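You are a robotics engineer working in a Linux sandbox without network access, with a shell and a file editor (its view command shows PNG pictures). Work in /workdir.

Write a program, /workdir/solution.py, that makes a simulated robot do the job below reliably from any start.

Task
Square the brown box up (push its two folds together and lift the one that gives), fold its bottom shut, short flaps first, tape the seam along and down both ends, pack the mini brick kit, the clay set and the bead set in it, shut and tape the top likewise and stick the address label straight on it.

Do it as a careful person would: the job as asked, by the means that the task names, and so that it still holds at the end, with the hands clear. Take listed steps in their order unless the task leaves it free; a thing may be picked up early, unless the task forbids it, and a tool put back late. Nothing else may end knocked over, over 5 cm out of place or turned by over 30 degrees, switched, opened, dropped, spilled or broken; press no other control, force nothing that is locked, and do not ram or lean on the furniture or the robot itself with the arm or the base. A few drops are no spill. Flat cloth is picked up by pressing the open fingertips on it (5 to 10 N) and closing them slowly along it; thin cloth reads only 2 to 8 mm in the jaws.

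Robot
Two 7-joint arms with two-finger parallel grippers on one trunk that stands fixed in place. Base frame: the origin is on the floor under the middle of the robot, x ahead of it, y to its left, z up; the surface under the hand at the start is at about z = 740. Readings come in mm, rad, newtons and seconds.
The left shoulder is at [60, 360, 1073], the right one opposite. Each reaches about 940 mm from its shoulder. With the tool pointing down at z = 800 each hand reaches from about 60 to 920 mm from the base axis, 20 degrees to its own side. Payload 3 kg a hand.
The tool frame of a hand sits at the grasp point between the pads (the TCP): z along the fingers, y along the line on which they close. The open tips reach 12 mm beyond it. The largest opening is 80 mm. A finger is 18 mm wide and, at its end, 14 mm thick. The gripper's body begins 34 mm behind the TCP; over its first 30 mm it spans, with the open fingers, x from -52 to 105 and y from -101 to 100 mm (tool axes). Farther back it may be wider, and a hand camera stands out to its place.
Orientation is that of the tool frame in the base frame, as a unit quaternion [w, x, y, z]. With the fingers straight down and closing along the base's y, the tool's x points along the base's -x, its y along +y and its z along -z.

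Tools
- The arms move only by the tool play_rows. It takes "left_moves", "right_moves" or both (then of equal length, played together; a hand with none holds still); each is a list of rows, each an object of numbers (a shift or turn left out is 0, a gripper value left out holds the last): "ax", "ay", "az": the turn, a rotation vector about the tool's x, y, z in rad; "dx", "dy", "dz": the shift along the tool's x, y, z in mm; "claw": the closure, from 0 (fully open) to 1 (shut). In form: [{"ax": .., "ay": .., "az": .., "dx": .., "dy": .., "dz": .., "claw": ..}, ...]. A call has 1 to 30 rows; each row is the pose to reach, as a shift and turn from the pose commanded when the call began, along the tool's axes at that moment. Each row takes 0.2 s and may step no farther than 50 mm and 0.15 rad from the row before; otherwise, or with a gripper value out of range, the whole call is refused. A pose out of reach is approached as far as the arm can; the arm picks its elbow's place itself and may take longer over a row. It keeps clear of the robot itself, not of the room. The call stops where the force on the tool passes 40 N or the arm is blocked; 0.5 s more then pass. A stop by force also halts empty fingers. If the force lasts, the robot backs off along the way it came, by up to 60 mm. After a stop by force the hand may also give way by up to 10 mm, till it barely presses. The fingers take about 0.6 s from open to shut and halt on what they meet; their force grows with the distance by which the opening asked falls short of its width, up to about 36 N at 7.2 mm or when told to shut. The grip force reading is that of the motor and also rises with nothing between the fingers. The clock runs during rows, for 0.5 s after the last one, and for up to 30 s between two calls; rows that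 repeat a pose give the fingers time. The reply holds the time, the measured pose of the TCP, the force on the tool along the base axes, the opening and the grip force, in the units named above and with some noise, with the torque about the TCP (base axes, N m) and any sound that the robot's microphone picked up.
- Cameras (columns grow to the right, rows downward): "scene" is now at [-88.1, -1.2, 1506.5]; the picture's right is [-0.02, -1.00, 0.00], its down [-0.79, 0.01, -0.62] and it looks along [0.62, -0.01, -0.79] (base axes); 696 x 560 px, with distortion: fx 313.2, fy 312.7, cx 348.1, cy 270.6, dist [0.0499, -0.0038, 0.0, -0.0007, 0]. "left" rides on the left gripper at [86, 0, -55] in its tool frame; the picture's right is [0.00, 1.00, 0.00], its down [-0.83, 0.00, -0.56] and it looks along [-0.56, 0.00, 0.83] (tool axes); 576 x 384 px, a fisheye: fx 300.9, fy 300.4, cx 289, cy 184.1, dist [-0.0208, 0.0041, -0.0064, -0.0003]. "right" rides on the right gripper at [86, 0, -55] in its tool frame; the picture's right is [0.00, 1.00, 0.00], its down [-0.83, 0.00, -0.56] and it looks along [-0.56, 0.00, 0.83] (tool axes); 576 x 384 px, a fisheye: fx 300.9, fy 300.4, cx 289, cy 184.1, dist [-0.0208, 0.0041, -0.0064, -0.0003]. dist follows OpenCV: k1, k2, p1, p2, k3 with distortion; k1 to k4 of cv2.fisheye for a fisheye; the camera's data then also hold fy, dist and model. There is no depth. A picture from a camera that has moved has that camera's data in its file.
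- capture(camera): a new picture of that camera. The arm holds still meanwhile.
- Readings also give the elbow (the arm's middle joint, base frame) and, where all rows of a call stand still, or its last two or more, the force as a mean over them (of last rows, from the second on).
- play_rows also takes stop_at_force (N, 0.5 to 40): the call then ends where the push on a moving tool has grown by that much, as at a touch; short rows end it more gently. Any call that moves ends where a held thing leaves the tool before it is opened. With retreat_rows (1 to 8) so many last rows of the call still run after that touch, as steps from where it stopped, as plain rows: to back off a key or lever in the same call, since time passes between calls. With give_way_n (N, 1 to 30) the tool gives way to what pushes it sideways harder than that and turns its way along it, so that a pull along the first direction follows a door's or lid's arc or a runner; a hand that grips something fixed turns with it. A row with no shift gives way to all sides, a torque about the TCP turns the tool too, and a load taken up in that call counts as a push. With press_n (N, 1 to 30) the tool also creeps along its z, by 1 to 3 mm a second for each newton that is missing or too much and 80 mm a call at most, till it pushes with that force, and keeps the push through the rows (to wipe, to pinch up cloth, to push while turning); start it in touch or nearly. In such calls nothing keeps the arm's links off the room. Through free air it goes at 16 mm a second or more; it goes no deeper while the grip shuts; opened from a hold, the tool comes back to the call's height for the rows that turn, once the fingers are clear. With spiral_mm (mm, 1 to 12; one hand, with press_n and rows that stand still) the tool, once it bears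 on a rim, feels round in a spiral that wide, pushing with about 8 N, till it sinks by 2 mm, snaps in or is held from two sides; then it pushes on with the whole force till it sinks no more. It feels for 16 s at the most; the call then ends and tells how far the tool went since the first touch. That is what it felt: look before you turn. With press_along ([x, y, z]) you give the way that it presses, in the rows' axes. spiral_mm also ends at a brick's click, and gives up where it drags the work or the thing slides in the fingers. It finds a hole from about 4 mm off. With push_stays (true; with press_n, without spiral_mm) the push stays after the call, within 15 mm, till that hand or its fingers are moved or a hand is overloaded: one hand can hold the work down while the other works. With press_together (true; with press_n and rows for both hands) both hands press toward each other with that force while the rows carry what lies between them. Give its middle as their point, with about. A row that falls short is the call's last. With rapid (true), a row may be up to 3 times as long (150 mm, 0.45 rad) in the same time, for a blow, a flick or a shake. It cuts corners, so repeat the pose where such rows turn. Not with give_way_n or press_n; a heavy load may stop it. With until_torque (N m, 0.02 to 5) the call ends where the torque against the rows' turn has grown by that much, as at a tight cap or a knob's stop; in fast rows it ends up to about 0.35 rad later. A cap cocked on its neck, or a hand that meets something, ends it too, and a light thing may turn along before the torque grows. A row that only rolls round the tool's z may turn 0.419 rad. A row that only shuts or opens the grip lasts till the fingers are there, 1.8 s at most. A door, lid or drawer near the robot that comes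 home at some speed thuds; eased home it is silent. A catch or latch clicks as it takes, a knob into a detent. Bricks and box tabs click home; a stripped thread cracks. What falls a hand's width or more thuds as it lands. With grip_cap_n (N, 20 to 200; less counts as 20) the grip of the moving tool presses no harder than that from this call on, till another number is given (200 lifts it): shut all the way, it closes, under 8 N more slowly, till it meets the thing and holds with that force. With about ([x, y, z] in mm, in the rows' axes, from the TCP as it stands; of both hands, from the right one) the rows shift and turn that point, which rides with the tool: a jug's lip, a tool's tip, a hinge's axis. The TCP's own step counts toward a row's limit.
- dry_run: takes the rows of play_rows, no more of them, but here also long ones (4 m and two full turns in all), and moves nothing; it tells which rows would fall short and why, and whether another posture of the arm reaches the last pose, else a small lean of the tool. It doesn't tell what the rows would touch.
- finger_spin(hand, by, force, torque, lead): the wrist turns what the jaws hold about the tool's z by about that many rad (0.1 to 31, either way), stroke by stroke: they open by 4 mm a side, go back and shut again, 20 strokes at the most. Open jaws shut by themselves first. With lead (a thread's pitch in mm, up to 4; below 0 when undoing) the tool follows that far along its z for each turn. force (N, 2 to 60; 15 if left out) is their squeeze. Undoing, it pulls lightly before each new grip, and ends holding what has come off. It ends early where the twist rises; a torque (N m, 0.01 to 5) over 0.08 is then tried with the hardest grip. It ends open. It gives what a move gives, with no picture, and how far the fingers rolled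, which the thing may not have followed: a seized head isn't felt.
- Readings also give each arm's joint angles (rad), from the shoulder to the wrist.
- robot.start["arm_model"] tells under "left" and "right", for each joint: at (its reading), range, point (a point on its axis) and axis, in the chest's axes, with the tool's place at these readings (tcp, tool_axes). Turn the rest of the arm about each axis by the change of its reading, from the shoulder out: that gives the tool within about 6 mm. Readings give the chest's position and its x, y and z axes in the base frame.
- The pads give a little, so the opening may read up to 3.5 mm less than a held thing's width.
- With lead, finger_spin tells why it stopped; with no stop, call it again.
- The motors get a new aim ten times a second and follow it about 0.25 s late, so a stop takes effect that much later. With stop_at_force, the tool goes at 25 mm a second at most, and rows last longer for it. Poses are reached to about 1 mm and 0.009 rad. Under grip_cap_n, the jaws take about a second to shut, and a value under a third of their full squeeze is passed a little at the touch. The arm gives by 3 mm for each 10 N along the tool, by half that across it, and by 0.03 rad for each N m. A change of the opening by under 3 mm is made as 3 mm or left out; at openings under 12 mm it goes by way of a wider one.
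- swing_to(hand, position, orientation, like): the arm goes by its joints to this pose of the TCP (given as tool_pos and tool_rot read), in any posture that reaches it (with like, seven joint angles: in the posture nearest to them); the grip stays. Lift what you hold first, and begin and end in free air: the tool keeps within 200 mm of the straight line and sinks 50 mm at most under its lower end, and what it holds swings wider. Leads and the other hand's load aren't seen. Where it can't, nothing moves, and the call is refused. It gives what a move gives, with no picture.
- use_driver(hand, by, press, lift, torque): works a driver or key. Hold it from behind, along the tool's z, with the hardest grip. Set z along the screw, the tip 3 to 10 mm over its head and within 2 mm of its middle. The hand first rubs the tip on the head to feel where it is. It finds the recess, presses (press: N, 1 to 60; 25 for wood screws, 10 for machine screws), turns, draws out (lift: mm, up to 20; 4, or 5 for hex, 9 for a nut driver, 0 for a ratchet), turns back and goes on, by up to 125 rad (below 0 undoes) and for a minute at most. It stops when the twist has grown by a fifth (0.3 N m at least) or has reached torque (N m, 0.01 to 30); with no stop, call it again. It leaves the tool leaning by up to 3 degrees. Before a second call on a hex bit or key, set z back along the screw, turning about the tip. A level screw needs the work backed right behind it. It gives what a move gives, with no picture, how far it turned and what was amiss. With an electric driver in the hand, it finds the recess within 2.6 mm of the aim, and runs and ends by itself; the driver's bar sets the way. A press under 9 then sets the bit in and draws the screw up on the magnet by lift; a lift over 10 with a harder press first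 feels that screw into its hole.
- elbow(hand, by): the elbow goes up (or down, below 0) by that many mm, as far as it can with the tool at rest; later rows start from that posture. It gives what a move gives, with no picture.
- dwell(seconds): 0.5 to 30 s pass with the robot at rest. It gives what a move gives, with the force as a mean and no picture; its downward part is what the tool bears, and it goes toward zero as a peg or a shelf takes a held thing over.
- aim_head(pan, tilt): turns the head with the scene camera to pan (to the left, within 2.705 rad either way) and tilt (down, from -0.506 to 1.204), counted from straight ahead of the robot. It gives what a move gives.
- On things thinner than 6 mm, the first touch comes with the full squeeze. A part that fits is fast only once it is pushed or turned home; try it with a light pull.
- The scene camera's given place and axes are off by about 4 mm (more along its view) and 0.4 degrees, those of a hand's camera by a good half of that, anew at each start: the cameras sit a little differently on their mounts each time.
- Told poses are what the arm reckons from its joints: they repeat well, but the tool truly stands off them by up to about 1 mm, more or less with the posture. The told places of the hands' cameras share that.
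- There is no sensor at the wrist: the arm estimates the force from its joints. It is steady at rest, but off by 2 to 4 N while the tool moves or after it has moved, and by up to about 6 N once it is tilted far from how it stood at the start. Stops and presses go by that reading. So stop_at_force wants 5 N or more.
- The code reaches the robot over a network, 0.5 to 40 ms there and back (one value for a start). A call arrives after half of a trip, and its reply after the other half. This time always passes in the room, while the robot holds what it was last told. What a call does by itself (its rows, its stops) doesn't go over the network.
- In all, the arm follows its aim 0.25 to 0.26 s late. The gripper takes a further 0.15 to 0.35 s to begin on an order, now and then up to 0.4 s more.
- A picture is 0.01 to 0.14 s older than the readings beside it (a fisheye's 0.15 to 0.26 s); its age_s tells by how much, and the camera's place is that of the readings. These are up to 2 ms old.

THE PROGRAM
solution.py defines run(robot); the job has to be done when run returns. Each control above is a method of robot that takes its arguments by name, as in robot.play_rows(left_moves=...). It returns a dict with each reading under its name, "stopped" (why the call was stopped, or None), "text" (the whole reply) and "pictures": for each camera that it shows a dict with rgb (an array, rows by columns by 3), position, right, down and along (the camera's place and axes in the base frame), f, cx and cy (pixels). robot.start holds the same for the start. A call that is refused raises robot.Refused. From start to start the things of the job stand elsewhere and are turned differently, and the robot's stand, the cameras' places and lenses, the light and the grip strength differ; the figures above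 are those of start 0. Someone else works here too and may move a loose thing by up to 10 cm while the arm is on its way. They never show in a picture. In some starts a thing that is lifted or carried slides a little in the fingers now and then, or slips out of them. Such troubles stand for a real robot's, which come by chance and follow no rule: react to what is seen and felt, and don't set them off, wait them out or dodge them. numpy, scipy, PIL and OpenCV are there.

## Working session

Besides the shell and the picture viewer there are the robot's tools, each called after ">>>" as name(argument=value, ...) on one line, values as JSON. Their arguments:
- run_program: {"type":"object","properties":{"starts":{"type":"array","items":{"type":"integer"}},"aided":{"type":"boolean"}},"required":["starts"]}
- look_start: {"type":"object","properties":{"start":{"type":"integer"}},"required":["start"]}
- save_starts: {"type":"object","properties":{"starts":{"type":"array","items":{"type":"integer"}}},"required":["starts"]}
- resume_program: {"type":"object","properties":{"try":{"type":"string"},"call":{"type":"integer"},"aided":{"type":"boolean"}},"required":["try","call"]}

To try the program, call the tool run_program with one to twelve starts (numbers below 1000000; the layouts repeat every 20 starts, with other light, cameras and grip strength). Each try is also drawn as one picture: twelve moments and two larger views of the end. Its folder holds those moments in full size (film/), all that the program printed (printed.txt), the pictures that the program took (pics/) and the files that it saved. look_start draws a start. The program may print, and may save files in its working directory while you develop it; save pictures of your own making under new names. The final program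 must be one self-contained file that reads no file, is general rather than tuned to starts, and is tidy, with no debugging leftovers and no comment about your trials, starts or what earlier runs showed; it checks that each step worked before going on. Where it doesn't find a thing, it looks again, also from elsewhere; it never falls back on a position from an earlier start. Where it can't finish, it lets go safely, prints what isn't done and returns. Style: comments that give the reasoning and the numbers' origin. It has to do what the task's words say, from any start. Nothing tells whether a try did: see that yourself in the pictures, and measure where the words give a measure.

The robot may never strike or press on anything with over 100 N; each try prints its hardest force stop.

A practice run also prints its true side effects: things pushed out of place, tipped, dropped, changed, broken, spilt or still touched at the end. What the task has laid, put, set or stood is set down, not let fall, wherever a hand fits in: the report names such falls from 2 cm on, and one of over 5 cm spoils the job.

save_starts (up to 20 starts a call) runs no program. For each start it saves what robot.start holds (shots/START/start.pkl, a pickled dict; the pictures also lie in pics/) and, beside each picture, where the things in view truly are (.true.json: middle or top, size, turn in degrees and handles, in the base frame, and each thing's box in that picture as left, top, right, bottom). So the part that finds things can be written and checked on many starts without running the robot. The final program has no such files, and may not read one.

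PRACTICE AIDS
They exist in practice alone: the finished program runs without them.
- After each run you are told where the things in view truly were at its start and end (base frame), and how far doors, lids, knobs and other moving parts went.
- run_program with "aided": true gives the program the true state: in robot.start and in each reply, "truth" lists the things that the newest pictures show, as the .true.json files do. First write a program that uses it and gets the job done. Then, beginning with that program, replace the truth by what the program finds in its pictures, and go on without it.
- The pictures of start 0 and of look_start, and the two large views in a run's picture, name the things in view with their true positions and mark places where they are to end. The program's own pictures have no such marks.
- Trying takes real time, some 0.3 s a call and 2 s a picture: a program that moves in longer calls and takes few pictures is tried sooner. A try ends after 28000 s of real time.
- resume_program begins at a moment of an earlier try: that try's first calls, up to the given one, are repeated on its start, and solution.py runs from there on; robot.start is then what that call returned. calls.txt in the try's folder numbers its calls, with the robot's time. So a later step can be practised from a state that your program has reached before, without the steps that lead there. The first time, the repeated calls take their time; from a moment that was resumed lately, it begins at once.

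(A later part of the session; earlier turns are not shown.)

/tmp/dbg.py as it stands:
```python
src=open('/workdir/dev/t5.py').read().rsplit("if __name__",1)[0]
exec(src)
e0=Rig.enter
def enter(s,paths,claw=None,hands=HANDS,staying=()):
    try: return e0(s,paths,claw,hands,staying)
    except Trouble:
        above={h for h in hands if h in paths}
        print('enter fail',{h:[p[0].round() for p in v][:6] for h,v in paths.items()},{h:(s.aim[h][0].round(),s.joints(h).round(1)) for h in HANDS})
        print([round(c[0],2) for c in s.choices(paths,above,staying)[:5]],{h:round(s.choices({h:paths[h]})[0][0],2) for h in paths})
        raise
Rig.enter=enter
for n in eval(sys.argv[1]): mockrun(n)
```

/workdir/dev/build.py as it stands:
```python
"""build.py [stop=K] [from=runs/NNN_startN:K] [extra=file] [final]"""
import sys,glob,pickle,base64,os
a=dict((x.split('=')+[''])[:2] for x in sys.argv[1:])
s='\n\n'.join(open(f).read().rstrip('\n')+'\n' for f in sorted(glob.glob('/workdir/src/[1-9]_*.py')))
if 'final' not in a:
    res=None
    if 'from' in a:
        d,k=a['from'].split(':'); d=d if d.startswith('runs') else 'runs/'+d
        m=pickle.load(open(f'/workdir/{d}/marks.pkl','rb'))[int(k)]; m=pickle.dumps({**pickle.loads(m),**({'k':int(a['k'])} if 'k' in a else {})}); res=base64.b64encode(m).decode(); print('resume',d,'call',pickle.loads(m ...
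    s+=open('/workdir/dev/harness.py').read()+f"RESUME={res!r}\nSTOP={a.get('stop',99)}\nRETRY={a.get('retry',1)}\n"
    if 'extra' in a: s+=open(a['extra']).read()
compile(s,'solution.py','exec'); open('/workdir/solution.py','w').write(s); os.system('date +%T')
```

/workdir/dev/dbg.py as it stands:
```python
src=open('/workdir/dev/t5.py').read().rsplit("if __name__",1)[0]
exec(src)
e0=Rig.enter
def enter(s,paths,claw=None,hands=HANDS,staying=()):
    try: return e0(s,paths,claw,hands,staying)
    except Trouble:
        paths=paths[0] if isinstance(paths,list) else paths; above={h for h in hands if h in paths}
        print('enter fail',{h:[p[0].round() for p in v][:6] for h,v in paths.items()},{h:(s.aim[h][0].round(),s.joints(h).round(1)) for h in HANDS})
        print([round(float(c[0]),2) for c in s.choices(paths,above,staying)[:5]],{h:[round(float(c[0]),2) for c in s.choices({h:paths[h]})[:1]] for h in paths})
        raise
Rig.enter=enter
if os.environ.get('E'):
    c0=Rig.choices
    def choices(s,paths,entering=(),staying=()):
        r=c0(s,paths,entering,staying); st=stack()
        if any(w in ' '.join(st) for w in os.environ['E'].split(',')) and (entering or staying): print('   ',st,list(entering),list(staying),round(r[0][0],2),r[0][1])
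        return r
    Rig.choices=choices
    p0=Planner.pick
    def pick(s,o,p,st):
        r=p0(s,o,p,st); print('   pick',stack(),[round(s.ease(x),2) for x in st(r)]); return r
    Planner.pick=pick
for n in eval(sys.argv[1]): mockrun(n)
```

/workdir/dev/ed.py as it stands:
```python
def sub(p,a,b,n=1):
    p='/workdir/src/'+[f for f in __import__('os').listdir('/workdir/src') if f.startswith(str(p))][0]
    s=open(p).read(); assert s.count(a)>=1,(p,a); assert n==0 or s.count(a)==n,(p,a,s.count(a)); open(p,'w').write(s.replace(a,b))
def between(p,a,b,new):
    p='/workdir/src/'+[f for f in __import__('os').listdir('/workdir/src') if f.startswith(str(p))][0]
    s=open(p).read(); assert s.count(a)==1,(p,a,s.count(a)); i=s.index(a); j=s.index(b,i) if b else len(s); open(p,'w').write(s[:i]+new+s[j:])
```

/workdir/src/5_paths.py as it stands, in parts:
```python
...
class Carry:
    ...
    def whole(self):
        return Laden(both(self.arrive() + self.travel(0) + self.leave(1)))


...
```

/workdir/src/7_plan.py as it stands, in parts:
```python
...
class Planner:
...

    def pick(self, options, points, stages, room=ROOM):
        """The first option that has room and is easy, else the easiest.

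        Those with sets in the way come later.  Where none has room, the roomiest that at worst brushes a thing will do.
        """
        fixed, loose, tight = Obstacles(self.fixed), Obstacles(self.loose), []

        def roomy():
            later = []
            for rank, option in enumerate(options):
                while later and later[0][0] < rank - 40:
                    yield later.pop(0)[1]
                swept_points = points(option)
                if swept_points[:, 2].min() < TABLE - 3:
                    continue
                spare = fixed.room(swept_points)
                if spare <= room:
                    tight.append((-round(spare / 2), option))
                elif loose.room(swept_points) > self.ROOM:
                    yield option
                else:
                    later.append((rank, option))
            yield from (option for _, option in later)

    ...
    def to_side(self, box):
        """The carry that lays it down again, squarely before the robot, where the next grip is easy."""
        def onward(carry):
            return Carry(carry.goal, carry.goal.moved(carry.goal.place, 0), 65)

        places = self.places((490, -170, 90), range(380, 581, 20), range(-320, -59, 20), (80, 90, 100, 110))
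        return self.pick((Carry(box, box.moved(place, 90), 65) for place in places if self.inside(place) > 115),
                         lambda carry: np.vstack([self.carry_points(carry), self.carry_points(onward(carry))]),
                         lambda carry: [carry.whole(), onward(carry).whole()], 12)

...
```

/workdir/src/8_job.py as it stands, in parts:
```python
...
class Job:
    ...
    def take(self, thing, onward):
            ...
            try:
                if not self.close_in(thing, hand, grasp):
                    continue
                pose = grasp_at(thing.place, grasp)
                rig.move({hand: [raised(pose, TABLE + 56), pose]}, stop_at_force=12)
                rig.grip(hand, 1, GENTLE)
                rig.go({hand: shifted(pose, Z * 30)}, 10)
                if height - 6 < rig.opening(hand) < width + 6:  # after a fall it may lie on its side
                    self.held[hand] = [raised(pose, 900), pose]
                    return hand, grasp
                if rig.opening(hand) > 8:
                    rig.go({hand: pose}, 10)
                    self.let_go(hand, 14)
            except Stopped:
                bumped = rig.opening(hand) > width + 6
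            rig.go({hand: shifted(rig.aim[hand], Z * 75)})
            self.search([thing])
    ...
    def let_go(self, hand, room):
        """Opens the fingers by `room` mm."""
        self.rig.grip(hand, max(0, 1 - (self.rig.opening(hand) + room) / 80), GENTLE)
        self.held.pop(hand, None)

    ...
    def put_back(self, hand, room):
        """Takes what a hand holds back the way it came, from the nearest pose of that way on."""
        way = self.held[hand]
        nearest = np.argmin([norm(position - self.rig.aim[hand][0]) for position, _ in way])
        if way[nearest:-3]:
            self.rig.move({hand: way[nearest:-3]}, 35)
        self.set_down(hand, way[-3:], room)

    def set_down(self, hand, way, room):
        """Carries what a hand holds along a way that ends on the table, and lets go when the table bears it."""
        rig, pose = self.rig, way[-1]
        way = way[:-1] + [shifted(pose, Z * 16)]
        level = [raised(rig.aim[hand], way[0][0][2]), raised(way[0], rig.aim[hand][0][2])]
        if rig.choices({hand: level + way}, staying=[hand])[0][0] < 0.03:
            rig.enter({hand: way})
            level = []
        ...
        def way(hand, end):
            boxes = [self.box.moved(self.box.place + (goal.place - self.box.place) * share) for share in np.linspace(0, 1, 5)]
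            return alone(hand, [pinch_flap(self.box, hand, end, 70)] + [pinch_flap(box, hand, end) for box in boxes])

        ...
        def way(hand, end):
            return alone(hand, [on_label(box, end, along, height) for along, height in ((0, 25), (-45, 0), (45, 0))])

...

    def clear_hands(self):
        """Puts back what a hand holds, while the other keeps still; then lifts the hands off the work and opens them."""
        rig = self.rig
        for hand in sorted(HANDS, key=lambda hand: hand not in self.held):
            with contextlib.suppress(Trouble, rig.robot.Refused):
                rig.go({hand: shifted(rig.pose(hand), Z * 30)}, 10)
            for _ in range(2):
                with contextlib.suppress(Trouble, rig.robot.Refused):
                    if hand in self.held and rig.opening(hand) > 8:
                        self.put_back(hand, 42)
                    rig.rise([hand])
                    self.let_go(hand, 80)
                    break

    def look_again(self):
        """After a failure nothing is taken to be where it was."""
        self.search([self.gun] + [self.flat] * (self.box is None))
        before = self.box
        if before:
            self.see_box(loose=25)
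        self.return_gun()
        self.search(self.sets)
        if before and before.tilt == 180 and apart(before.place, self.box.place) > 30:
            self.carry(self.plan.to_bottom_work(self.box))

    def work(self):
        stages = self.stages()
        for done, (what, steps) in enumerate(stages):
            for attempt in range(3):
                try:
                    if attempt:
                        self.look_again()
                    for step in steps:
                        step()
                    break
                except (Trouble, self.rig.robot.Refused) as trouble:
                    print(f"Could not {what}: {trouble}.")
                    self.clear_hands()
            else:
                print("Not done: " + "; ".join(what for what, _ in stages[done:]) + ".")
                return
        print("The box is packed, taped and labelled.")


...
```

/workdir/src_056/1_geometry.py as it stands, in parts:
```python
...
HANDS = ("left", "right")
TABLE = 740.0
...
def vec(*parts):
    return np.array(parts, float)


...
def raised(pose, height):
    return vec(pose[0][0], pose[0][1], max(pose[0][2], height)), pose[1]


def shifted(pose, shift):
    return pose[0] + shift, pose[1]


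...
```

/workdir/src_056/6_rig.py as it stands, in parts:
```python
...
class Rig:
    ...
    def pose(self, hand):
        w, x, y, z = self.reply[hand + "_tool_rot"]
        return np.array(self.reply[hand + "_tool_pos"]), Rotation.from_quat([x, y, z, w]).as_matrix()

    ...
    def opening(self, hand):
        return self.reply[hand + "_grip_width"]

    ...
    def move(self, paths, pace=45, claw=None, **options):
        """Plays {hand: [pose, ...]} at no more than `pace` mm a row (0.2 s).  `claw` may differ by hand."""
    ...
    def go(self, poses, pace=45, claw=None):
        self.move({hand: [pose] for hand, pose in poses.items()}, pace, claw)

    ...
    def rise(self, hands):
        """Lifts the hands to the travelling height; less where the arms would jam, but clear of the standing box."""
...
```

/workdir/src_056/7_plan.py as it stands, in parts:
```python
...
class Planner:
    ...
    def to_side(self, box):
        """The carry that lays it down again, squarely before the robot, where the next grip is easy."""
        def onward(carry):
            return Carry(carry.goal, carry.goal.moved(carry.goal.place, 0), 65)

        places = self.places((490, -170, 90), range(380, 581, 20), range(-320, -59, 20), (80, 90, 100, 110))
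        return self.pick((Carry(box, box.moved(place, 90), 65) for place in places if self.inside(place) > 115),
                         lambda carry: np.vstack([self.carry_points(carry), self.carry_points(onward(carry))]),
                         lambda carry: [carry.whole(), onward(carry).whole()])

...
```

```bash
cd /workdir; PYTHONPATH=dev python - <<'E'
from ed import *
between(8,'    def clear_hands(self):','    def look_again(self):','''    def clear_hands(self):
        """Puts back what a hand holds, while the other keeps still; then lifts the hands off the work and opens them."""
        rig = self.rig
        for hand in sorted(HANDS, key=lambda hand: hand not in self.held):
            with contextlib.suppress(Trouble, rig.robot.Refused):
                rig.go({hand: shifted(rig.pose(hand), Z * 30)}, 10)
            for release in (self.put_back, self.put_back, self.put_here):
                with contextlib.suppress(Trouble, rig.robot.Refused):
                    if hand in self.held and rig.opening(hand) > 8:
                        release(hand, 14)
            with contextlib.suppress(Trouble, rig.robot.Refused):
                rig.rise([hand])
                self.let_go(hand, 80)

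''')
sub(8,'''        self.set_down(hand, way[-3:], room)
''','''        self.set_down(hand, way[-3:], room)

    def put_here(self, hand, room):
        """Lowers what a hand holds till it meets something, and lets go."""
        position, R = self.rig.aim[hand]
        with contextlib.suppress(Stopped):
            self.rig.move({hand: [(vec(position[0], position[1], TABLE + 15), R)]}, stop_at_force=8)
        self.let_go(hand, room)
''')
sub(8,'self.held[hand] = [raised(pose, 900), pose]','self.held[hand] = [raised(pose, 1010), pose]')
E
cat dev/all.sh; bash dev/all.sh 2>&1 | cut -c1-230
```

```text
cd /workdir/dev; (OMP_NUM_THREADS=1 python dbg.py "range(0,20,2)" > /tmp/a.txt 2>&1 &  OMP_NUM_THREADS=1 python dbg.py "range(1,20,2)" > /tmp/b.txt 2>&1; wait); cat /tmp/a.txt /tmp/b.txt | sed 's/  */ /g; s/\[ /[/g' | cut -c1-330
 0 [440 -180 68] gun[box 61 oth 187 left 23 low 95]s [480 -220 90] clL(room 2) beR [430 -150 68] brL clL beR gun[box 66 oth 186 left 23 low 12]s | sim 623s swings 15 cpu 20
 2 clL slide[-15. 30. 0.] [440 -180 68] gun[box 34 oth 138 left 23 low 95]s [500 -140 90] [430 -150 68] brR clL beR gun[box 42 oth 183 left 23 low 12]s | sim 641s swings 29 cpu 24
 4 [470 -180 68] gun[box 53 oth 91 left 23 low 95]s [500 -260 90] [470 -120 68] brL clL beR gun[box 61 oth 91 left 23 low 12] | sim 601s swings 19 cpu 17
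 6 brR [440 -180 68] gun[box 61 oth 179 left 23 low 95] [460 -200 90] beR [430 -150 68] brR clR beL gun[box 68 oth 178 left 23 low 12]s | sim 638s swings 24 cpu 20
 8 brL slide[-30. 0. 8.] [440 -180 68] gun[box 42 oth 46 left 23 low 95]s [480 -180 90] [430 -150 68] brL clL beL gun[box 48 oth 46 left 23 low 12]s | sim 634s swings 26 cpu 19
10 [440 -180 68] gun[box 56 oth 228 left 23 low 95]s [480 -180 90] [430 -150 68] brL clL beL(room 3) gun[box 60 oth 226 left 23 low 12]s | sim 595s swings 21 cpu 17
12 [440 -180 68] gun[box 61 oth 141 left 23 low 95] [460 -220 90] brL [430 -150 68] brL clL beR gun[box 70 oth 141 left 23 low 12]s | sim 610s swings 22 cpu 19
14 [440 -180 68] gun[box 34 oth 135 left 23 low 95]s [480 -120 90] [430 -150 68] brL clL beL(room 4) gun[box 42 oth 135 left 23 low 12]s | sim 601s swings 22 cpu 16
16 slide[0. -15. 0.] [440 -180 68] gun[box 49 oth 126 left 23 low 95]s [460 -180 90] beR [430 -150 68] brL clL beR gun[box 55 oth 184 left 23 low 12]s | sim 628s swings 21 cpu 19
18 slide[-30. 15. 16.] [450 -210 68] gap6=20 gun[box 61 oth 223 left 23 low 95] [380 -320 100] [450 -240 54] brR clL beL gun[box 52 oth 232 left 23 low 12]s | sim 616s swings 26 cpu 76
 1 [440 -180 68] gun[box 58 oth 178 left 23 low 95]s [480 -220 90] [430 -150 68] brL clL beR gun[box 62 oth 201 left 23 low 12]s | sim 591s swings 20 cpu 17
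 3 slide[-15. 0. 0.] [420 -150 68] gun[box 43 oth 156 left 23 low 95]s [460 -140 90] beL [420 -150 68] brR clL beL gun[box 46 oth 156 left 23 low 12]s | sim 629s swings 22 cpu 28
 5 slide[0. 30. 0.] [440 -180 68] gun[box 57 oth 96 left 23 low 95]s [460 -180 90] brL [440 -180 61] brL clL drag[-20. -20. 0.] beL gun[box 56 oth 96 left 23 low 12]s | sim 645s swings 22 cpu 26
 7 [440 -180 68] gun[box 61 oth 177 left 23 low 95]s [480 -200 90] [430 -150 68] brR clL beL gun[box 66 oth 177 left 23 low 12]s | sim 587s swings 19 cpu 17
 9 slide[0. -15. 8.] clL slide[0. 0. 8.] [430 -180 68] gap6=30 gun[box 47 oth 190 left 23 low 95]s [480 -180 90] lim14=0.05 beL [410 -150 68] brR clL beL lim20=0.06 gun[box 52 oth 189 left 23 low 12]s | sim 682s swings 32 cpu 35
11 [440 -180 68] gun[box 57 oth 129 left 23 low 95]s [480 -180 90] beR [430 -150 68] brL clL beR gun[box 60 oth 129 left 23 low 12]s | sim 630s swings 28 cpu 17
13 [440 -180 68] gun[box 48 oth 166 left 23 low 95]s [480 -160 90] beR [430 -150 68] brL clL beR gun[box 55 oth 179 left 23 low 12]s | sim 608s swings 21 cpu 17
15 [440 -180 68] gun[box 51 oth 183 left 23 low 95]s [460 -140 90] drag[0. 60. 0.] beL [430 -150 68] brR drag[-20. -20. 0.] clR beL gun[box 58 oth 183 left 23 low 12]s | sim 660s swings 28 cpu 21
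17 slide[-15. -15. 0.] [440 -180 68] gun[box 52 oth 93 left 23 low 95]s [480 -180 90] [430 -150 68] brL clL beR gun[box 56 oth 159 left 23 low 12]s | sim 620s swings 26 cpu 19
19 [440 -180 68] gun[box 54 oth 147 left 23 low 95]s [480 -180 90] [430 -150 68] brL clL drag[-20. -20. 0.] beR gun[box 59 oth 147 left 23 low 12]s | sim 612s swings 22 cpu 20
```

```bash
cd /workdir; PYTHONPATH=dev python - <<'E'
from ed import *
sub(7,"onward(carry).whole()], 12)","onward(carry).whole()])")
sub(7,"stages, room=ROOM):","stages):")
sub(7,"if spare <= room:","if spare <= self.ROOM:")
E
cd dev; OMP_NUM_THREADS=1 python dbg.py "[18,14]" | sed 's/  */ /g' | cut -c1-250; cd ..; python dev/build.py
```

```text
18 slide[-30. 15. 16.] [ 450 -210 68] gap6=20 gun[box 61 oth 223 left 23 low 95] [ 500 -300 110] [ 450 -240 54] brR clL beL gun[box 52 oth 232 left 23 low 12]s | sim 608s swings 22 cpu 65
14 [ 440 -180 68] gun[box 34 oth 135 left 23 low 95]s [ 480 -160 90] [ 430 -150 68] brL clL beL(room 4) gun[box 42 oth 135 left 23 low 12]s | sim 605s swings 23 cpu 16
07:00:39
```

>>> run_program(starts=[46,51,54,60,61,62,63,64,65,66,67,68], aided=true)

```text
start 46: the program ran to its end; ended at 908 s after 715 calls; force stops 0; side effects: none; picture: runs/057_start46/film.png
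truly, at the start (base frame, mm): brown box middle [420.0, -155.0, 742.0], turned -90.0 degrees; mini brick kit middle [335.0, 29.0, 760.0], turned -177.0 degrees; brown box inside top [375.0, -155.0, 828.0], turned -90.0 degrees; clay set middle [396.0, 188.0, 760.0], turned 70.0 degrees; bead set middle [653.0, -159.0, 757.0], turned -51.0 degrees; address label middle [520.0, 120.0, 815.0], turned -90.0 degrees; label feeder middle [546.0, 120.0, 777.0], turned -90.0 degrees; box leaflet middle [819.0, -260.0, 873.0], turned -90.0 degrees; brown box back top flap middle [514.0, -325.0, 752.0], turned to 0.0 degrees (shut 90.0, open 0.0); brown box front top flap middle [514.0, -155.0, 742.0], turned to 0.0 degrees (shut 90.0, open 0.0); brown box back wall middle [420.0, -325.0, 752.0], turned to 178.0 degrees (shut 90.0, open 0.0); brown box left top flap middle [510.0, -120.0, 749.0], turned to 0.0 degrees (shut 90.0, open 0.0); brown box left wall middle [420.0, -120.0, 749.0], turned to 2.0 degrees (shut 90.0, open 0.0); brown box back bottom flap middle [326.0, -325.0, 752.0], turned to 0.0 degrees (shut 90.0, open 0.0); red tape gun middle [429.0, -596.0, 769.0], turned 10.0 degrees; brown box front bottom flap middle [326.0, -155.0, 742.0], turned to 0.0 degrees (shut 90.0, open 0.0)
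truly, at the end (base frame, mm): brown box middle [508.0, -175.0, 792.0], turned -112.0 degrees; address label middle [378.0, -140.0, 845.0], turned 159.0 degrees; brown box left top flap middle [456.0, -73.0, 839.0], turned to 89.9 degrees (shut 90.0, open 0.0); brown box right top flap middle [396.0, -218.0, 839.0], turned to 89.9 degrees (shut 90.0, open 0.0); brown box left wall middle [471.0, -32.0, 792.0], turned to 88.4 degrees (shut 90.0, open 0.0); label feeder middle [546.0, 120.0, 777.0], turned -90.0 degrees; brown box front top flap middle [468.0, -159.0, 843.0], turned to 90.2 degrees (shut 90.0, open 0.0); brown box right wall middle [381.0, -259.0, 792.0], turned to 88.4 degrees (shut 90.0, open 0.0); brown box back top flap middle [385.0, -132.0, 843.0], turned to 90.2 degrees (shut 90.0, open 0.0); red tape gun middle [428.0, -589.0, 769.0], turned 11.0 degrees; brown box back wall middle [345.0, -116.0, 792.0], turned to 91.6 degrees (shut 90.0, open 0.0)
truly, parts that move: brown box back top flap turns from 90 (shut) to 0 (open) degrees: 0 at the start, -82.8 to 90.3 on the way, 90.2 at the end; brown box front top flap turns from 90 (shut) to 0 (open) degrees: 0 at the start, -83 to 90.5 on the way, 90.2 at the end; brown box back wall turns from 90 (shut) to 0 (open) degrees: 178 at the start, 45.5 to 178 on the way, 91.6 at the end; brown box left top flap turns from 90 (shut) to 0 (open) degrees: 0 at the start, 0 to 120.7 on the way, 89.9 at the end; brown box left wall turns from 90 (shut) to 0 (open) degrees: 2 at the start, 2 to 134.5 on the way, 88.4 at the end; brown box back bottom flap turns from 90 (shut) to 0 (open) degrees: 0 at the start, 0 to 90.4 on the way, 90 at the end; brown box front bottom flap turns from 90 (shut) to 0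 (open) degrees: 0 at the start, 0 to 90.4 on the way, 90 at the end; brown box left bottom flap turns from 90 (shut) to 0 (open) degrees: 0 at the start, 0 to 164.4 on the way, 89.7 at the end
The box is packed, taped and labelled.

start 51: the program ran to its end; ended at 842 s after 659 calls; force stops 0; side effects: none; picture: runs/057_start51/film.png
truly, at the start (base frame, mm): brown box middle [397.0, -53.0, 742.0], turned -83.0 degrees; mini brick kit middle [450.0, 203.0, 760.0], turned -158.0 degrees; brown box inside top [352.0, -59.0, 828.0], turned -83.0 degrees; clay set middle [685.0, -33.0, 760.0], turned -91.0 degrees; bead set middle [675.0, -274.0, 757.0], turned -97.0 degrees; address label middle [659.0, 142.0, 815.0], turned -103.0 degrees; label feeder middle [685.0, 136.0, 777.0], turned -103.0 degrees; brown box back top flap middle [510.0, -211.0, 752.0], turned to 0.0 degrees (shut 90.0, open 0.0); brown box back wall middle [417.0, -222.0, 752.0], turned to 178.0 degrees (shut 90.0, open 0.0); brown box back bottom flap middle [324.0, -233.0, 752.0], turned to 0.0 degrees (shut 90.0, open 0.0); brown box left top flap middle [482.0, -8.0, 749.0], turned to 0.0 degrees (shut 90.0, open 0.0); brown box front top flap middle [490.0, -42.0, 742.0], turned to 0.0 degrees (shut 90.0, open 0.0); brown box left wall middle [393.0, -19.0, 749.0], turned to 2.0 degrees (shut 90.0, open 0.0); red tape gun middle [586.0, -580.0, 769.0], turned 0.0 degrees; brown box front bottom flap middle [304.0, -65.0, 742.0], turned to 0.0 degrees (shut 90.0, open 0.0); brown box left bottom flap middle [303.0, -29.0, 749.0], turned to 0.0 degrees (shut 90.0, open 0.0)
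truly, at the end (base frame, mm): brown box middle [507.0, -178.0, 792.0], turned -112.0 degrees; address label middle [381.0, -133.0, 845.0], turned 158.0 degrees; brown box left top flap middle [456.0, -75.0, 839.0], turned to 89.9 degrees (shut 90.0, open 0.0); brown box right top flap middle [395.0, -220.0, 839.0], turned to 89.9 degrees (shut 90.0, open 0.0); brown box left wall middle [471.0, -35.0, 792.0], turned to 88.3 degrees (shut 90.0, open 0.0); brown box front top flap middle [467.0, -162.0, 843.0], turned to 90.2 degrees (shut 90.0, open 0.0); brown box right wall middle [380.0, -261.0, 792.0], turned to 88.3 degrees (shut 90.0, open 0.0); brown box back top flap middle [384.0, -134.0, 843.0], turned to 90.2 degrees (shut 90.0, open 0.0); label feeder middle [685.0, 136.0, 777.0], turned -103.0 degrees; brown box back wall middle [344.0, -117.0, 792.0], turned to 91.7 degrees (shut 90.0, open 0.0); red tape gun middle [585.0, -576.0, 769.0], turned 2.0 degrees
truly, parts that move: brown box back top flap turns from 90 (shut) to 0 (open) degrees: 0 at the start, -82.7 to 90.3 on the way, 90.2 at the end; brown box back wall turns from 90 (shut) to 0 (open) degrees: 178 at the start, 45.3 to 178 on the way, 91.7 at the end; brown box back bottom flap turns from 90 (shut) to 0 (open) degrees: 0 at the start, 0 to 90.4 on the way, 90 at the end; brown box left top flap turns from 90 (shut) to 0 (open) degrees: 0 at the start, 0 to 121.5 on the way, 89.9 at the end; brown box front top flap turns from 90 (shut) to 0 (open) degrees: 0 at the start, -81.5 to 90.5 on the way, 90.2 at the end; brown box left wall turns from 90 (shut) to 0 (open) degrees: 2 at the start, 2 to 134.7 on the way, 88.3 at the end; brown box front bottom flap turns from 90 (shut) to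 0 (open) degrees: 0 at the start, 0 to 90.4 on the way, 90 at the end; brown box left bottom flap turns from 90 (shut) to 0 (open) degrees: 0 at the start, 0 to 164.8 on the way, 89.7 at the end
The box is packed, taped and labelled.

start 54: the program ran to its end; ended at 873 s after 681 calls; force stops 0; side effects: none; picture: runs/057_start54/film.png
truly, at the start (base frame, mm): brown box middle [549.0, -15.0, 742.0], turned -64.0 degrees; mini brick kit middle [418.0, 356.0, 760.0], turned -161.0 degrees; brown box inside top [509.0, -35.0, 828.0], turned -64.0 degrees; clay set middle [454.0, 195.0, 760.0], turned -158.0 degrees; bead set middle [729.0, 137.0, 757.0], turned -4.0 degrees; address label middle [692.0, 251.0, 815.0], turned -87.0 degrees; brown box left bottom flap middle [453.0, -23.0, 749.0], turned to 0.0 degrees (shut 90.0, open 0.0); label feeder middle [717.0, 252.0, 777.0], turned -87.0 degrees; brown box front bottom flap middle [465.0, -56.0, 742.0], turned to 0.0 degrees (shut 90.0, open 0.0); brown box left wall middle [534.0, 16.0, 749.0], turned to 2.0 degrees (shut 90.0, open 0.0); brown box back bottom flap middle [540.0, -209.0, 752.0], turned to 0.0 degrees (shut 90.0, open 0.0); brown box left top flap middle [615.0, 56.0, 749.0], turned to 0.0 degrees (shut 90.0, open 0.0); brown box back wall middle [624.0, -168.0, 752.0], turned to 178.0 degrees (shut 90.0, open 0.0); brown box front top flap middle [633.0, 26.0, 742.0], turned to 0.0 degrees (shut 90.0, open 0.0); folded yellow t-shirt middle [601.0, 766.0, 790.0], turned -90.0 degrees; folded yellow t-shirt middle [600.0, 761.0, 770.0], turned -89.0 degrees
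truly, at the end (base frame, mm): brown box middle [514.0, -176.0, 792.0], turned -112.0 degrees; address label middle [393.0, -140.0, 845.0], turned 158.0 degrees; brown box left top flap middle [463.0, -73.0, 839.0], turned to 89.9 degrees (shut 90.0, open 0.0); brown box right top flap middle [403.0, -218.0, 839.0], turned to 89.9 degrees (shut 90.0, open 0.0); brown box left wall middle [478.0, -33.0, 792.0], turned to 88.6 degrees (shut 90.0, open 0.0); brown box front top flap middle [474.0, -160.0, 843.0], turned to 90.2 degrees (shut 90.0, open 0.0); brown box back top flap middle [392.0, -131.0, 843.0], turned to 90.2 degrees (shut 90.0, open 0.0); brown box right wall middle [388.0, -259.0, 792.0], turned to 88.6 degrees (shut 90.0, open 0.0); red tape gun middle [595.0, -437.0, 769.0], turned 20.0 degrees; brown box back wall middle [352.0, -115.0, 792.0], turned to 91.4 degrees (shut 90.0, open 0.0)
truly, parts that move: brown box left bottom flap turns from 90 (shut) to 0 (open) degrees: 0 at the start, 0 to 162.8 on the way, 89.7 at the end; brown box front bottom flap turns from 90 (shut) to 0 (open) degrees: 0 at the start, 0 to 90.4 on the way, 90 at the end; brown box left wall turns from 90 (shut) to 0 (open) degrees: 2 at the start, 2 to 134.4 on the way, 88.6 at the end; brown box back bottom flap turns from 90 (shut) to 0 (open) degrees: 0 at the start, 0 to 90.5 on the way, 90 at the end; brown box left top flap turns from 90 (shut) to 0 (open) degrees: 0 at the start, 0 to 120 on the way, 89.9 at the end; brown box back wall turns from 90 (shut) to 0 (open) degrees: 178 at the start, 45.6 to 178 on the way, 91.4 at the end; brown box front top flap turns from 90 (shut) to 0 (open) degrees: 0 at the start, -81.4 to 90.5 on the way, 90.2 at the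 end; brown box back top flap turns from 90 (shut) to 0 (open) degrees: 0 at the start, -82.9 to 90.3 on the way, 90.2 at the end
[19 pack_set call 412] Could not pack the bead set: the bead set is not seen in the box.
The box is packed, taped and labelled.

start 60: the program ran to its end; ended at 1095 s after 922 calls; force stops 0; side effects: none; picture: runs/057_start60/film.png
truly, at the start (base frame, mm): brown box middle [470.0, -155.0, 742.0], turned -90.0 degrees; mini brick kit middle [347.0, 144.0, 760.0], turned 100.0 degrees; brown box inside top [425.0, -155.0, 828.0], turned -90.0 degrees; clay set middle [611.0, 2.0, 760.0], turned -175.0 degrees; bead set middle [677.0, -171.0, 757.0], turned 130.0 degrees; address label middle [570.0, 120.0, 815.0], turned -90.0 degrees; label feeder middle [596.0, 120.0, 777.0], turned -90.0 degrees; brown box back top flap middle [564.0, -325.0, 752.0], turned to 0.0 degrees (shut 90.0, open 0.0); brown box back wall middle [470.0, -325.0, 752.0], turned to 178.0 degrees (shut 90.0, open 0.0); brown box front top flap middle [564.0, -155.0, 742.0], turned to 0.0 degrees (shut 90.0, open 0.0); brown box back bottom flap middle [376.0, -325.0, 752.0], turned to 0.0 degrees (shut 90.0, open 0.0); brown box left top flap middle [560.0, -120.0, 749.0], turned to 0.0 degrees (shut 90.0, open 0.0); brown box left wall middle [470.0, -120.0, 749.0], turned to 2.0 degrees (shut 90.0, open 0.0); brown box front bottom flap middle [376.0, -155.0, 742.0], turned to 0.0 degrees (shut 90.0, open 0.0); brown box left bottom flap middle [380.0, -120.0, 749.0], turned to 0.0 degrees (shut 90.0, open 0.0); box leaflet middle [869.0, -260.0, 873.0], turned -90.0 degrees
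truly, at the end (base frame, mm): brown box middle [506.0, -181.0, 792.0], turned -112.0 degrees; address label middle [387.0, -135.0, 845.0], turned 158.0 degrees; brown box left top flap middle [455.0, -78.0, 839.0], turned to 89.9 degrees (shut 90.0, open 0.0); brown box right top flap middle [394.0, -223.0, 839.0], turned to 89.9 degrees (shut 90.0, open 0.0); brown box left wall middle [471.0, -38.0, 792.0], turned to 88.5 degrees (shut 90.0, open 0.0); brown box front top flap middle [466.0, -165.0, 843.0], turned to 90.1 degrees (shut 90.0, open 0.0); label feeder middle [596.0, 120.0, 777.0], turned -90.0 degrees; brown box right wall middle [379.0, -263.0, 792.0], turned to 88.5 degrees (shut 90.0, open 0.0); brown box back top flap middle [383.0, -136.0, 843.0], turned to 90.2 degrees (shut 90.0, open 0.0); red tape gun middle [477.0, -597.0, 769.0], turned 11.0 degrees; brown box back wall middle [343.0, -120.0, 792.0], turned to 91.5 degrees (shut 90.0, open 0.0)
truly, parts that move: brown box back top flap turns from 90 (shut) to 0 (open) degrees: 0 at the start, -82.7 to 90.3 on the way, 90.2 at the end; brown box back wall turns from 90 (shut) to 0 (open) degrees: 178 at the start, 45.3 to 178 on the way, 91.5 at the end; brown box front top flap turns from 90 (shut) to 0 (open) degrees: 0 at the start, -81.2 to 90.5 on the way, 90.1 at the end; brown box back bottom flap turns from 90 (shut) to 0 (open) degrees: 0 at the start, 0 to 90.5 on the way, 90 at the end; brown box left top flap turns from 90 (shut) to 0 (open) degrees: 0 at the start, -0.1 to 121.1 on the way, 89.9 at the end; brown box left wall turns from 90 (shut) to 0 (open) degrees: 2 at the start, 2 to 134.7 on the way, 88.5 at the end; brown box front bottom flap turns from 90 (shut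) to 0 (open) degrees: 0 at the start, 0 to 90.4 on the way, 90 at the end; brown box left bottom flap turns from 90 (shut) to 0 (open) degrees: 0 at the start, 0 to 163.8 on the way, 89.7 at the end
[15 bring_near call 337] Could not draw it near: stopped in row 1 (right hand): the arm was blocked (forearm on something outside); the commanded pose is now the measured one.
[15 bring_near call 517] Could not draw it near: stopped in row 1 (right hand): the arm was blocked (forearm on something outside); the commanded pose is now the measured one.
The box is packed, taped and labelled.

start 61: the program ran to its end; ended at 937 s after 741 calls; force stops 0; side effects: none; picture: runs/057_start61/film.png
truly, at the start (base frame, mm): brown box middle [470.0, -105.0, 742.0], turned -90.0 degrees; mini brick kit middle [340.0, 155.0, 760.0], turned -90.0 degrees; brown box inside top [425.0, -105.0, 828.0], turned -90.0 degrees; clay set middle [461.0, 236.0, 760.0], turned 102.0 degrees; bead set middle [687.0, -248.0, 757.0], turned -170.0 degrees; address label middle [570.0, 170.0, 815.0], turned -90.0 degrees; brown box back top flap middle [564.0, -275.0, 752.0], turned to 0.0 degrees (shut 90.0, open 0.0); brown box back wall middle [470.0, -275.0, 752.0], turned to 178.0 degrees (shut 90.0, open 0.0); brown box front top flap middle [564.0, -105.0, 742.0], turned to 0.0 degrees (shut 90.0, open 0.0); label feeder middle [596.0, 170.0, 777.0], turned -90.0 degrees; brown box left top flap middle [560.0, -70.0, 749.0], turned to 0.0 degrees (shut 90.0, open 0.0); box leaflet middle [869.0, -210.0, 873.0], turned -90.0 degrees; brown box back bottom flap middle [376.0, -275.0, 752.0], turned to 0.0 degrees (shut 90.0, open 0.0); brown box left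 wall middle [470.0, -70.0, 749.0], turned to 2.0 degrees (shut 90.0, open 0.0); brown box front bottom flap middle [376.0, -105.0, 742.0], turned to 0.0 degrees (shut 90.0, open 0.0); brown box left bottom flap middle [380.0, -70.0, 749.0], turned to 0.0 degrees (shut 90.0, open 0.0)
truly, at the end (base frame, mm): brown box middle [510.0, -173.0, 792.0], turned -112.0 degrees; address label middle [379.0, -139.0, 845.0], turned 159.0 degrees; brown box left top flap middle [458.0, -71.0, 839.0], turned to 89.9 degrees (shut 90.0, open 0.0); brown box right top flap middle [398.0, -217.0, 839.0], turned to 89.9 degrees (shut 90.0, open 0.0); brown box left wall middle [472.0, -31.0, 792.0], turned to 87.8 degrees (shut 90.0, open 0.0); brown box front top flap middle [470.0, -157.0, 843.0], turned to 90.2 degrees (shut 90.0, open 0.0); brown box right wall middle [383.0, -257.0, 792.0], turned to 87.8 degrees (shut 90.0, open 0.0); brown box back top flap middle [386.0, -131.0, 843.0], turned to 90.2 degrees (shut 90.0, open 0.0); label feeder middle [596.0, 170.0, 777.0], turned -90.0 degrees; red tape gun middle [471.0, -547.0, 769.0], turned 12.0 degrees; brown box back wall middle [346.0, -115.0, 792.0], turned to 92.2 degrees (shut 90.0, open 0.0)
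truly, parts that move: brown box back top flap turns from 90 (shut) to 0 (open) degrees: 0 at the start, -82.7 to 90.3 on the way, 90.2 at the end; brown box back wall turns from 90 (shut) to 0 (open) degrees: 178 at the start, 45 to 178 on the way, 92.2 at the end; brown box front top flap turns from 90 (shut) to 0 (open) degrees: 0 at the start, -82 to 90.4 on the way, 90.2 at the end; brown box left top flap turns from 90 (shut) to 0 (open) degrees: 0 at the start, -0.1 to 119 on the way, 89.9 at the end; brown box back bottom flap turns from 90 (shut) to 0 (open) degrees: 0 at the start, 0 to 90.5 on the way, 90 at the end; brown box left wall turns from 90 (shut) to 0 (open) degrees: 2 at the start, 2 to 135 on the way, 87.8 at the end; brown box front bottom flap turns from 90 (shut) to 0 (open) degrees: 0 at the start, 0 to 90.4 on the way, 90 at the end; brown box left bottom flap turns from 90 (shut) to 0 (open) degrees: 0 at the start, 0 to 162.3 on the way, 89.7 at the end
[8 start_tape call 142] Could not shut and tape the bottom: the tape gun has slipped in the fingers.
The box is packed, taped and labelled.

start 62: the program ran to its end; ended at 871 s after 682 calls; force stops 0; side effects: none; picture: runs/057_start62/film.png
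truly, at the start (base frame, mm): brown box middle [465.0, -77.0, 742.0], turned -67.0 degrees; mini brick kit middle [387.0, 266.0, 760.0], turned -78.0 degrees; brown box inside top [424.0, -95.0, 828.0], turned -67.0 degrees; clay set middle [476.0, 158.0, 760.0], turned 91.0 degrees; bead set middle [718.0, -201.0, 757.0], turned 91.0 degrees; address label middle [573.0, 281.0, 815.0], turned -93.0 degrees; label feeder middle [599.0, 280.0, 777.0], turned -93.0 degrees; brown box back wall middle [531.0, -234.0, 752.0], turned to 178.0 degrees (shut 90.0, open 0.0); brown box back top flap middle [617.0, -198.0, 752.0], turned to 0.0 degrees (shut 90.0, open 0.0); brown box back bottom flap middle [444.0, -270.0, 752.0], turned to 0.0 degrees (shut 90.0, open 0.0); red tape gun middle [535.0, -435.0, 769.0], turned 13.0 degrees; brown box front top flap middle [552.0, -41.0, 742.0], turned to 0.0 degrees (shut 90.0, open 0.0); brown box left wall middle [451.0, -45.0, 749.0], turned to 2.0 degrees (shut 90.0, open 0.0); brown box front bottom flap middle [378.0, -114.0, 742.0], turned to 0.0 degrees (shut 90.0, open 0.0); brown box left top flap middle [534.0, -10.0, 749.0], turned to 0.0 degrees (shut 90.0, open 0.0); brown box left bottom flap middle [369.0, -80.0, 749.0], turned to 0.0 degrees (shut 90.0, open 0.0)
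truly, at the end (base frame, mm): brown box middle [506.0, -180.0, 792.0], turned -112.0 degrees; address label middle [383.0, -135.0, 845.0], turned 158.0 degrees; brown box left top flap middle [455.0, -77.0, 839.0], turned to 89.9 degrees (shut 90.0, open 0.0); brown box right top flap middle [394.0, -222.0, 839.0], turned to 89.9 degrees (shut 90.0, open 0.0); brown box left wall middle [470.0, -36.0, 792.0], turned to 88.6 degrees (shut 90.0, open 0.0); brown box front top flap middle [466.0, -164.0, 843.0], turned to 90.2 degrees (shut 90.0, open 0.0); red tape gun middle [531.0, -436.0, 769.0], turned 15.0 degrees; brown box right wall middle [379.0, -262.0, 792.0], turned to 88.6 degrees (shut 90.0, open 0.0); brown box back top flap middle [383.0, -135.0, 843.0], turned to 90.2 degrees (shut 90.0, open 0.0); brown box back wall middle [343.0, -118.0, 792.0], turned to 91.4 degrees (shut 90.0, open 0.0); label feeder middle [599.0, 280.0, 777.0], turned -93.0 degrees
truly, parts that move: brown box back wall turns from 90 (shut) to 0 (open) degrees: 178 at the start, 45.2 to 178 on the way, 91.4 at the end; brown box back top flap turns from 90 (shut) to 0 (open) degrees: 0 at the start, -82.6 to 90.3 on the way, 90.2 at the end; brown box back bottom flap turns from 90 (shut) to 0 (open) degrees: 0 at the start, 0 to 90.4 on the way, 90 at the end; brown box front top flap turns from 90 (shut) to 0 (open) degrees: 0 at the start, -81.2 to 90.5 on the way, 90.2 at the end; brown box left wall turns from 90 (shut) to 0 (open) degrees: 2 at the start, 2 to 134.8 on the way, 88.6 at the end; brown box front bottom flap turns from 90 (shut) to 0 (open) degrees: 0 at the start, 0 to 90.4 on the way, 90 at the end; brown box left top flap turns from 90 (shut) to 0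 (open) degrees: 0 at the start, 0 to 120.7 on the way, 89.9 at the end; brown box left bottom flap turns from 90 (shut) to 0 (open) degrees: 0 at the start, 0 to 165.5 on the way, 89.7 at the end
The box is packed, taped and labelled.

start 63: the program ran to its end; ended at 802 s after 630 calls; force stops 0; side effects: none; picture: runs/057_start63/film.png
truly, at the start (base frame, mm): brown box middle [483.0, -57.0, 742.0], turned -88.0 degrees; mini brick kit middle [353.0, 167.0, 760.0], turned 92.0 degrees; brown box inside top [439.0, -59.0, 828.0], turned -88.0 degrees; clay set middle [493.0, 230.0, 760.0], turned -121.0 degrees; bead set middle [692.0, -80.0, 757.0], turned 34.0 degrees; address label middle [640.0, 151.0, 815.0], turned -90.0 degrees; label feeder middle [666.0, 151.0, 777.0], turned -90.0 degrees; brown box back wall middle [490.0, -227.0, 752.0], turned to 178.0 degrees (shut 90.0, open 0.0); brown box back top flap middle [584.0, -223.0, 752.0], turned to 0.0 degrees (shut 90.0, open 0.0); brown box back bottom flap middle [397.0, -231.0, 752.0], turned to 0.0 degrees (shut 90.0, open 0.0); brown box front top flap middle [577.0, -53.0, 742.0], turned to 0.0 degrees (shut 90.0, open 0.0); brown box left top flap middle [572.0, -18.0, 749.0], turned to 0.0 degrees (shut 90.0, open 0.0); brown box left wall middle [482.0, -22.0, 749.0], turned to 2.0 degrees (shut 90.0, open 0.0); red tape gun middle [554.0, -445.0, 769.0], turned -8.0 degrees; brown box front bottom flap middle [389.0, -61.0, 742.0], turned to 0.0 degrees (shut 90.0, open 0.0); brown box left bottom flap middle [392.0, -26.0, 749.0], turned to 0.0 degrees (shut 90.0, open 0.0)
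truly, at the end (base frame, mm): brown box middle [498.0, -176.0, 792.0], turned -112.0 degrees; address label middle [371.0, -134.0, 845.0], turned 158.0 degrees; brown box left top flap middle [447.0, -73.0, 839.0], turned to 89.9 degrees (shut 90.0, open 0.0); brown box right top flap middle [386.0, -218.0, 839.0], turned to 89.9 degrees (shut 90.0, open 0.0); brown box left wall middle [462.0, -33.0, 792.0], turned to 88.4 degrees (shut 90.0, open 0.0); brown box front top flap middle [458.0, -160.0, 843.0], turned to 90.2 degrees (shut 90.0, open 0.0); brown box right wall middle [371.0, -259.0, 792.0], turned to 88.4 degrees (shut 90.0, open 0.0); brown box back top flap middle [375.0, -131.0, 843.0], turned to 90.2 degrees (shut 90.0, open 0.0); red tape gun middle [557.0, -438.0, 769.0], turned -7.0 degrees; label feeder middle [666.0, 151.0, 777.0], turned -90.0 degrees; brown box back wall middle [335.0, -115.0, 792.0], turned to 91.6 degrees (shut 90.0, open 0.0)
truly, parts that move: brown box back wall turns from 90 (shut) to 0 (open) degrees: 178 at the start, 45.2 to 178 on the way, 91.6 at the end; brown box back top flap turns from 90 (shut) to 0 (open) degrees: 0 at the start, -83.3 to 90.3 on the way, 90.2 at the end; brown box back bottom flap turns from 90 (shut) to 0 (open) degrees: 0 at the start, 0 to 90.5 on the way, 90 at the end; brown box front top flap turns from 90 (shut) to 0 (open) degrees: 0 at the start, -81.3 to 90.5 on the way, 90.2 at the end; brown box left top flap turns from 90 (shut) to 0 (open) degrees: 0 at the start, 0 to 119.9 on the way, 89.9 at the end; brown box left wall turns from 90 (shut) to 0 (open) degrees: 2 at the start, 2 to 134.8 on the way, 88.4 at the end; brown box front bottom flap turns from 90 (shut) to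 0 (open) degrees: 0 at the start, 0 to 90.4 on the way, 90 at the end; brown box left bottom flap turns from 90 (shut) to 0 (open) degrees: 0 at the start, 0 to 164.4 on the way, 89.7 at the end
The box is packed, taped and labelled.

start 64: the program ran to its end; ended at 795 s after 631 calls; force stops 0; side effects: none; picture: runs/057_start64/film.png
truly, at the start (base frame, mm): brown box middle [492.0, -159.0, 742.0], turned -87.0 degrees; mini brick kit middle [485.0, 158.0, 760.0], turned -93.0 degrees; brown box inside top [448.0, -161.0, 828.0], turned -87.0 degrees; clay set middle [589.0, 257.0, 760.0], turned 79.0 degrees; bead set middle [775.0, -167.0, 757.0], turned -148.0 degrees; address label middle [647.0, 70.0, 815.0], turned -76.0 degrees; label feeder middle [672.0, 76.0, 777.0], turned -76.0 degrees; brown box back top flap middle [594.0, -324.0, 752.0], turned to 0.0 degrees (shut 90.0, open 0.0); brown box front top flap middle [586.0, -155.0, 742.0], turned to 0.0 degrees (shut 90.0, open 0.0); brown box back wall middle [500.0, -329.0, 752.0], turned to 178.0 degrees (shut 90.0, open 0.0); brown box left top flap middle [580.0, -120.0, 749.0], turned to 0.0 degrees (shut 90.0, open 0.0); brown box left wall middle [490.0, -124.0, 749.0], turned to 2.0 degrees (shut 90.0, open 0.0); brown box back bottom flap middle [407.0, -334.0, 752.0], turned to 0.0 degrees (shut 90.0, open 0.0); brown box front bottom flap middle [398.0, -164.0, 742.0], turned to 0.0 degrees (shut 90.0, open 0.0); brown box left bottom flap middle [401.0, -129.0, 749.0], turned to 0.0 degrees (shut 90.0, open 0.0)
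truly, at the end (base frame, mm): brown box middle [541.0, -180.0, 792.0], turned -113.0 degrees; address label middle [420.0, -136.0, 845.0], turned 159.0 degrees; brown box left top flap middle [491.0, -76.0, 839.0], turned to 89.9 degrees (shut 90.0, open 0.0); brown box right top flap middle [429.0, -221.0, 839.0], turned to 89.9 degrees (shut 90.0, open 0.0); brown box left wall middle [506.0, -36.0, 792.0], turned to 88.5 degrees (shut 90.0, open 0.0); brown box front top flap middle [501.0, -163.0, 843.0], turned to 90.2 degrees (shut 90.0, open 0.0); brown box right wall middle [413.0, -261.0, 792.0], turned to 88.5 degrees (shut 90.0, open 0.0); brown box back top flap middle [419.0, -134.0, 843.0], turned to 90.2 degrees (shut 90.0, open 0.0); label feeder middle [672.0, 76.0, 777.0], turned -76.0 degrees; brown box back wall middle [379.0, -117.0, 792.0], turned to 91.5 degrees (shut 90.0, open 0.0); red tape gun middle [680.0, -543.0, 769.0], turned 16.0 degrees
truly, parts that move: brown box back top flap turns from 90 (shut) to 0 (open) degrees: 0 at the start, -82.4 to 90.3 on the way, 90.2 at the end; brown box front top flap turns from 90 (shut) to 0 (open) degrees: 0 at the start, -81.6 to 90.5 on the way, 90.2 at the end; brown box back wall turns from 90 (shut) to 0 (open) degrees: 178 at the start, 45.5 to 178 on the way, 91.5 at the end; brown box left top flap turns from 90 (shut) to 0 (open) degrees: 0 at the start, 0 to 118.7 on the way, 89.9 at the end; brown box left wall turns from 90 (shut) to 0 (open) degrees: 2 at the start, 2 to 134.6 on the way, 88.5 at the end; brown box back bottom flap turns from 90 (shut) to 0 (open) degrees: 0 at the start, 0 to 90.5 on the way, 90 at the end; brown box front bottom flap turns from 90 (shut) to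 0 (open) degrees: 0 at the start, 0 to 90.4 on the way, 90 at the end; brown box left bottom flap turns from 90 (shut) to 0 (open) degrees: 0 at the start, 0 to 163.6 on the way, 89.7 at the end
The box is packed, taped and labelled.

start 65: the program ran to its end; ended at 930 s after 731 calls; force stops 0; side effects: none; picture: runs/057_start65/film.png
truly, at the start (base frame, mm): brown box middle [586.0, -205.0, 742.0], turned -80.0 degrees; mini brick kit middle [379.0, 89.0, 760.0], turned -93.0 degrees; brown box inside top [542.0, -212.0, 828.0], turned -80.0 degrees; clay set middle [461.0, 76.0, 760.0], turned 92.0 degrees; bead set middle [769.0, 16.0, 757.0], turned 0.0 degrees; address label middle [601.0, 133.0, 815.0], turned -104.0 degrees; label feeder middle [627.0, 127.0, 777.0], turned -104.0 degrees; brown box back bottom flap middle [522.0, -388.0, 752.0], turned to 0.0 degrees (shut 90.0, open 0.0); brown box back wall middle [614.0, -372.0, 752.0], turned to 178.0 degrees (shut 90.0, open 0.0); brown box front bottom flap middle [494.0, -220.0, 742.0], turned to 0.0 degrees (shut 90.0, open 0.0); brown box left bottom flap middle [492.0, -185.0, 749.0], turned to 0.0 degrees (shut 90.0, open 0.0); brown box back top flap middle [707.0, -357.0, 752.0], turned to 0.0 degrees (shut 90.0, open 0.0); brown box left wall middle [580.0, -170.0, 749.0], turned to 2.0 degrees (shut 90.0, open 0.0); red tape gun middle [592.0, -583.0, 769.0], turned 21.0 degrees; brown box front top flap middle [679.0, -189.0, 742.0], turned to 0.0 degrees (shut 90.0, open 0.0); brown box left top flap middle [669.0, -155.0, 749.0], turned to 0.0 degrees (shut 90.0, open 0.0)
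truly, at the end (base frame, mm): brown box middle [523.0, -214.0, 792.0], turned -119.0 degrees; address label middle [408.0, -157.0, 845.0], turned 151.0 degrees; brown box left top flap middle [485.0, -105.0, 839.0], turned to 89.9 degrees (shut 90.0, open 0.0); brown box right top flap middle [407.0, -242.0, 839.0], turned to 89.9 degrees (shut 90.0, open 0.0); brown box left wall middle [506.0, -67.0, 792.0], turned to 88.6 degrees (shut 90.0, open 0.0); brown box front top flap middle [485.0, -193.0, 843.0], turned to 90.2 degrees (shut 90.0, open 0.0); brown box back top flap middle [407.0, -154.0, 843.0], turned to 90.2 degrees (shut 90.0, open 0.0); label feeder middle [626.0, 127.0, 777.0], turned -104.0 degrees; brown box right wall middle [387.0, -280.0, 792.0], turned to 88.6 degrees (shut 90.0, open 0.0); red tape gun middle [593.0, -584.0, 769.0], turned 22.0 degrees; brown box back wall middle [370.0, -133.0, 792.0], turned to 91.4 degrees (shut 90.0, open 0.0)
truly, parts that move: brown box back bottom flap turns from 90 (shut) to 0 (open) degrees: 0 at the start, 0 to 90.5 on the way, 90 at the end; brown box back wall turns from 90 (shut) to 0 (open) degrees: 178 at the start, 45.4 to 178 on the way, 91.4 at the end; brown box front bottom flap turns from 90 (shut) to 0 (open) degrees: 0 at the start, 0 to 90.4 on the way, 90 at the end; brown box left bottom flap turns from 90 (shut) to 0 (open) degrees: 0 at the start, 0 to 163.8 on the way, 89.7 at the end; brown box back top flap turns from 90 (shut) to 0 (open) degrees: 0 at the start, -82.7 to 90.3 on the way, 90.2 at the end; brown box left wall turns from 90 (shut) to 0 (open) degrees: 2 at the start, 2 to 134.6 on the way, 88.6 at the end; brown box front top flap turns from 90 (shut) to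 0 (open) degrees: 0 at the start, -82 to 90.5 on the way, 90.2 at the end; brown box left top flap turns from 90 (shut) to 0 (open) degrees: 0 at the start, 0 to 117.3 on the way, 89.9 at the end
The box is packed, taped and labelled.

start 66: the program ran to its end; ended at 1062 s after 822 calls; force stops 0; side effects: none; picture: runs/057_start66/film.png
truly, at the start (base frame, mm): brown box middle [420.0, -155.0, 742.0], turned -90.0 degrees; mini brick kit middle [335.0, 29.0, 760.0], turned -177.0 degrees; brown box inside top [375.0, -155.0, 828.0], turned -90.0 degrees; clay set middle [396.0, 188.0, 760.0], turned 70.0 degrees; bead set middle [653.0, -159.0, 757.0], turned -51.0 degrees; address label middle [520.0, 120.0, 815.0], turned -90.0 degrees; label feeder middle [546.0, 120.0, 777.0], turned -90.0 degrees; brown box back top flap middle [514.0, -325.0, 752.0], turned to 0.0 degrees (shut 90.0, open 0.0); brown box back wall middle [420.0, -325.0, 752.0], turned to 178.0 degrees (shut 90.0, open 0.0); brown box front top flap middle [514.0, -155.0, 742.0], turned to 0.0 degrees (shut 90.0, open 0.0); brown box left top flap middle [510.0, -120.0, 749.0], turned to 0.0 degrees (shut 90.0, open 0.0); box leaflet middle [819.0, -260.0, 873.0], turned -90.0 degrees; brown box back bottom flap middle [326.0, -325.0, 752.0], turned to 0.0 degrees (shut 90.0, open 0.0); brown box left wall middle [420.0, -120.0, 749.0], turned to 2.0 degrees (shut 90.0, open 0.0); brown box front bottom flap middle [326.0, -155.0, 742.0], turned to 0.0 degrees (shut 90.0, open 0.0); brown box left bottom flap middle [330.0, -120.0, 749.0], turned to 0.0 degrees (shut 90.0, open 0.0)
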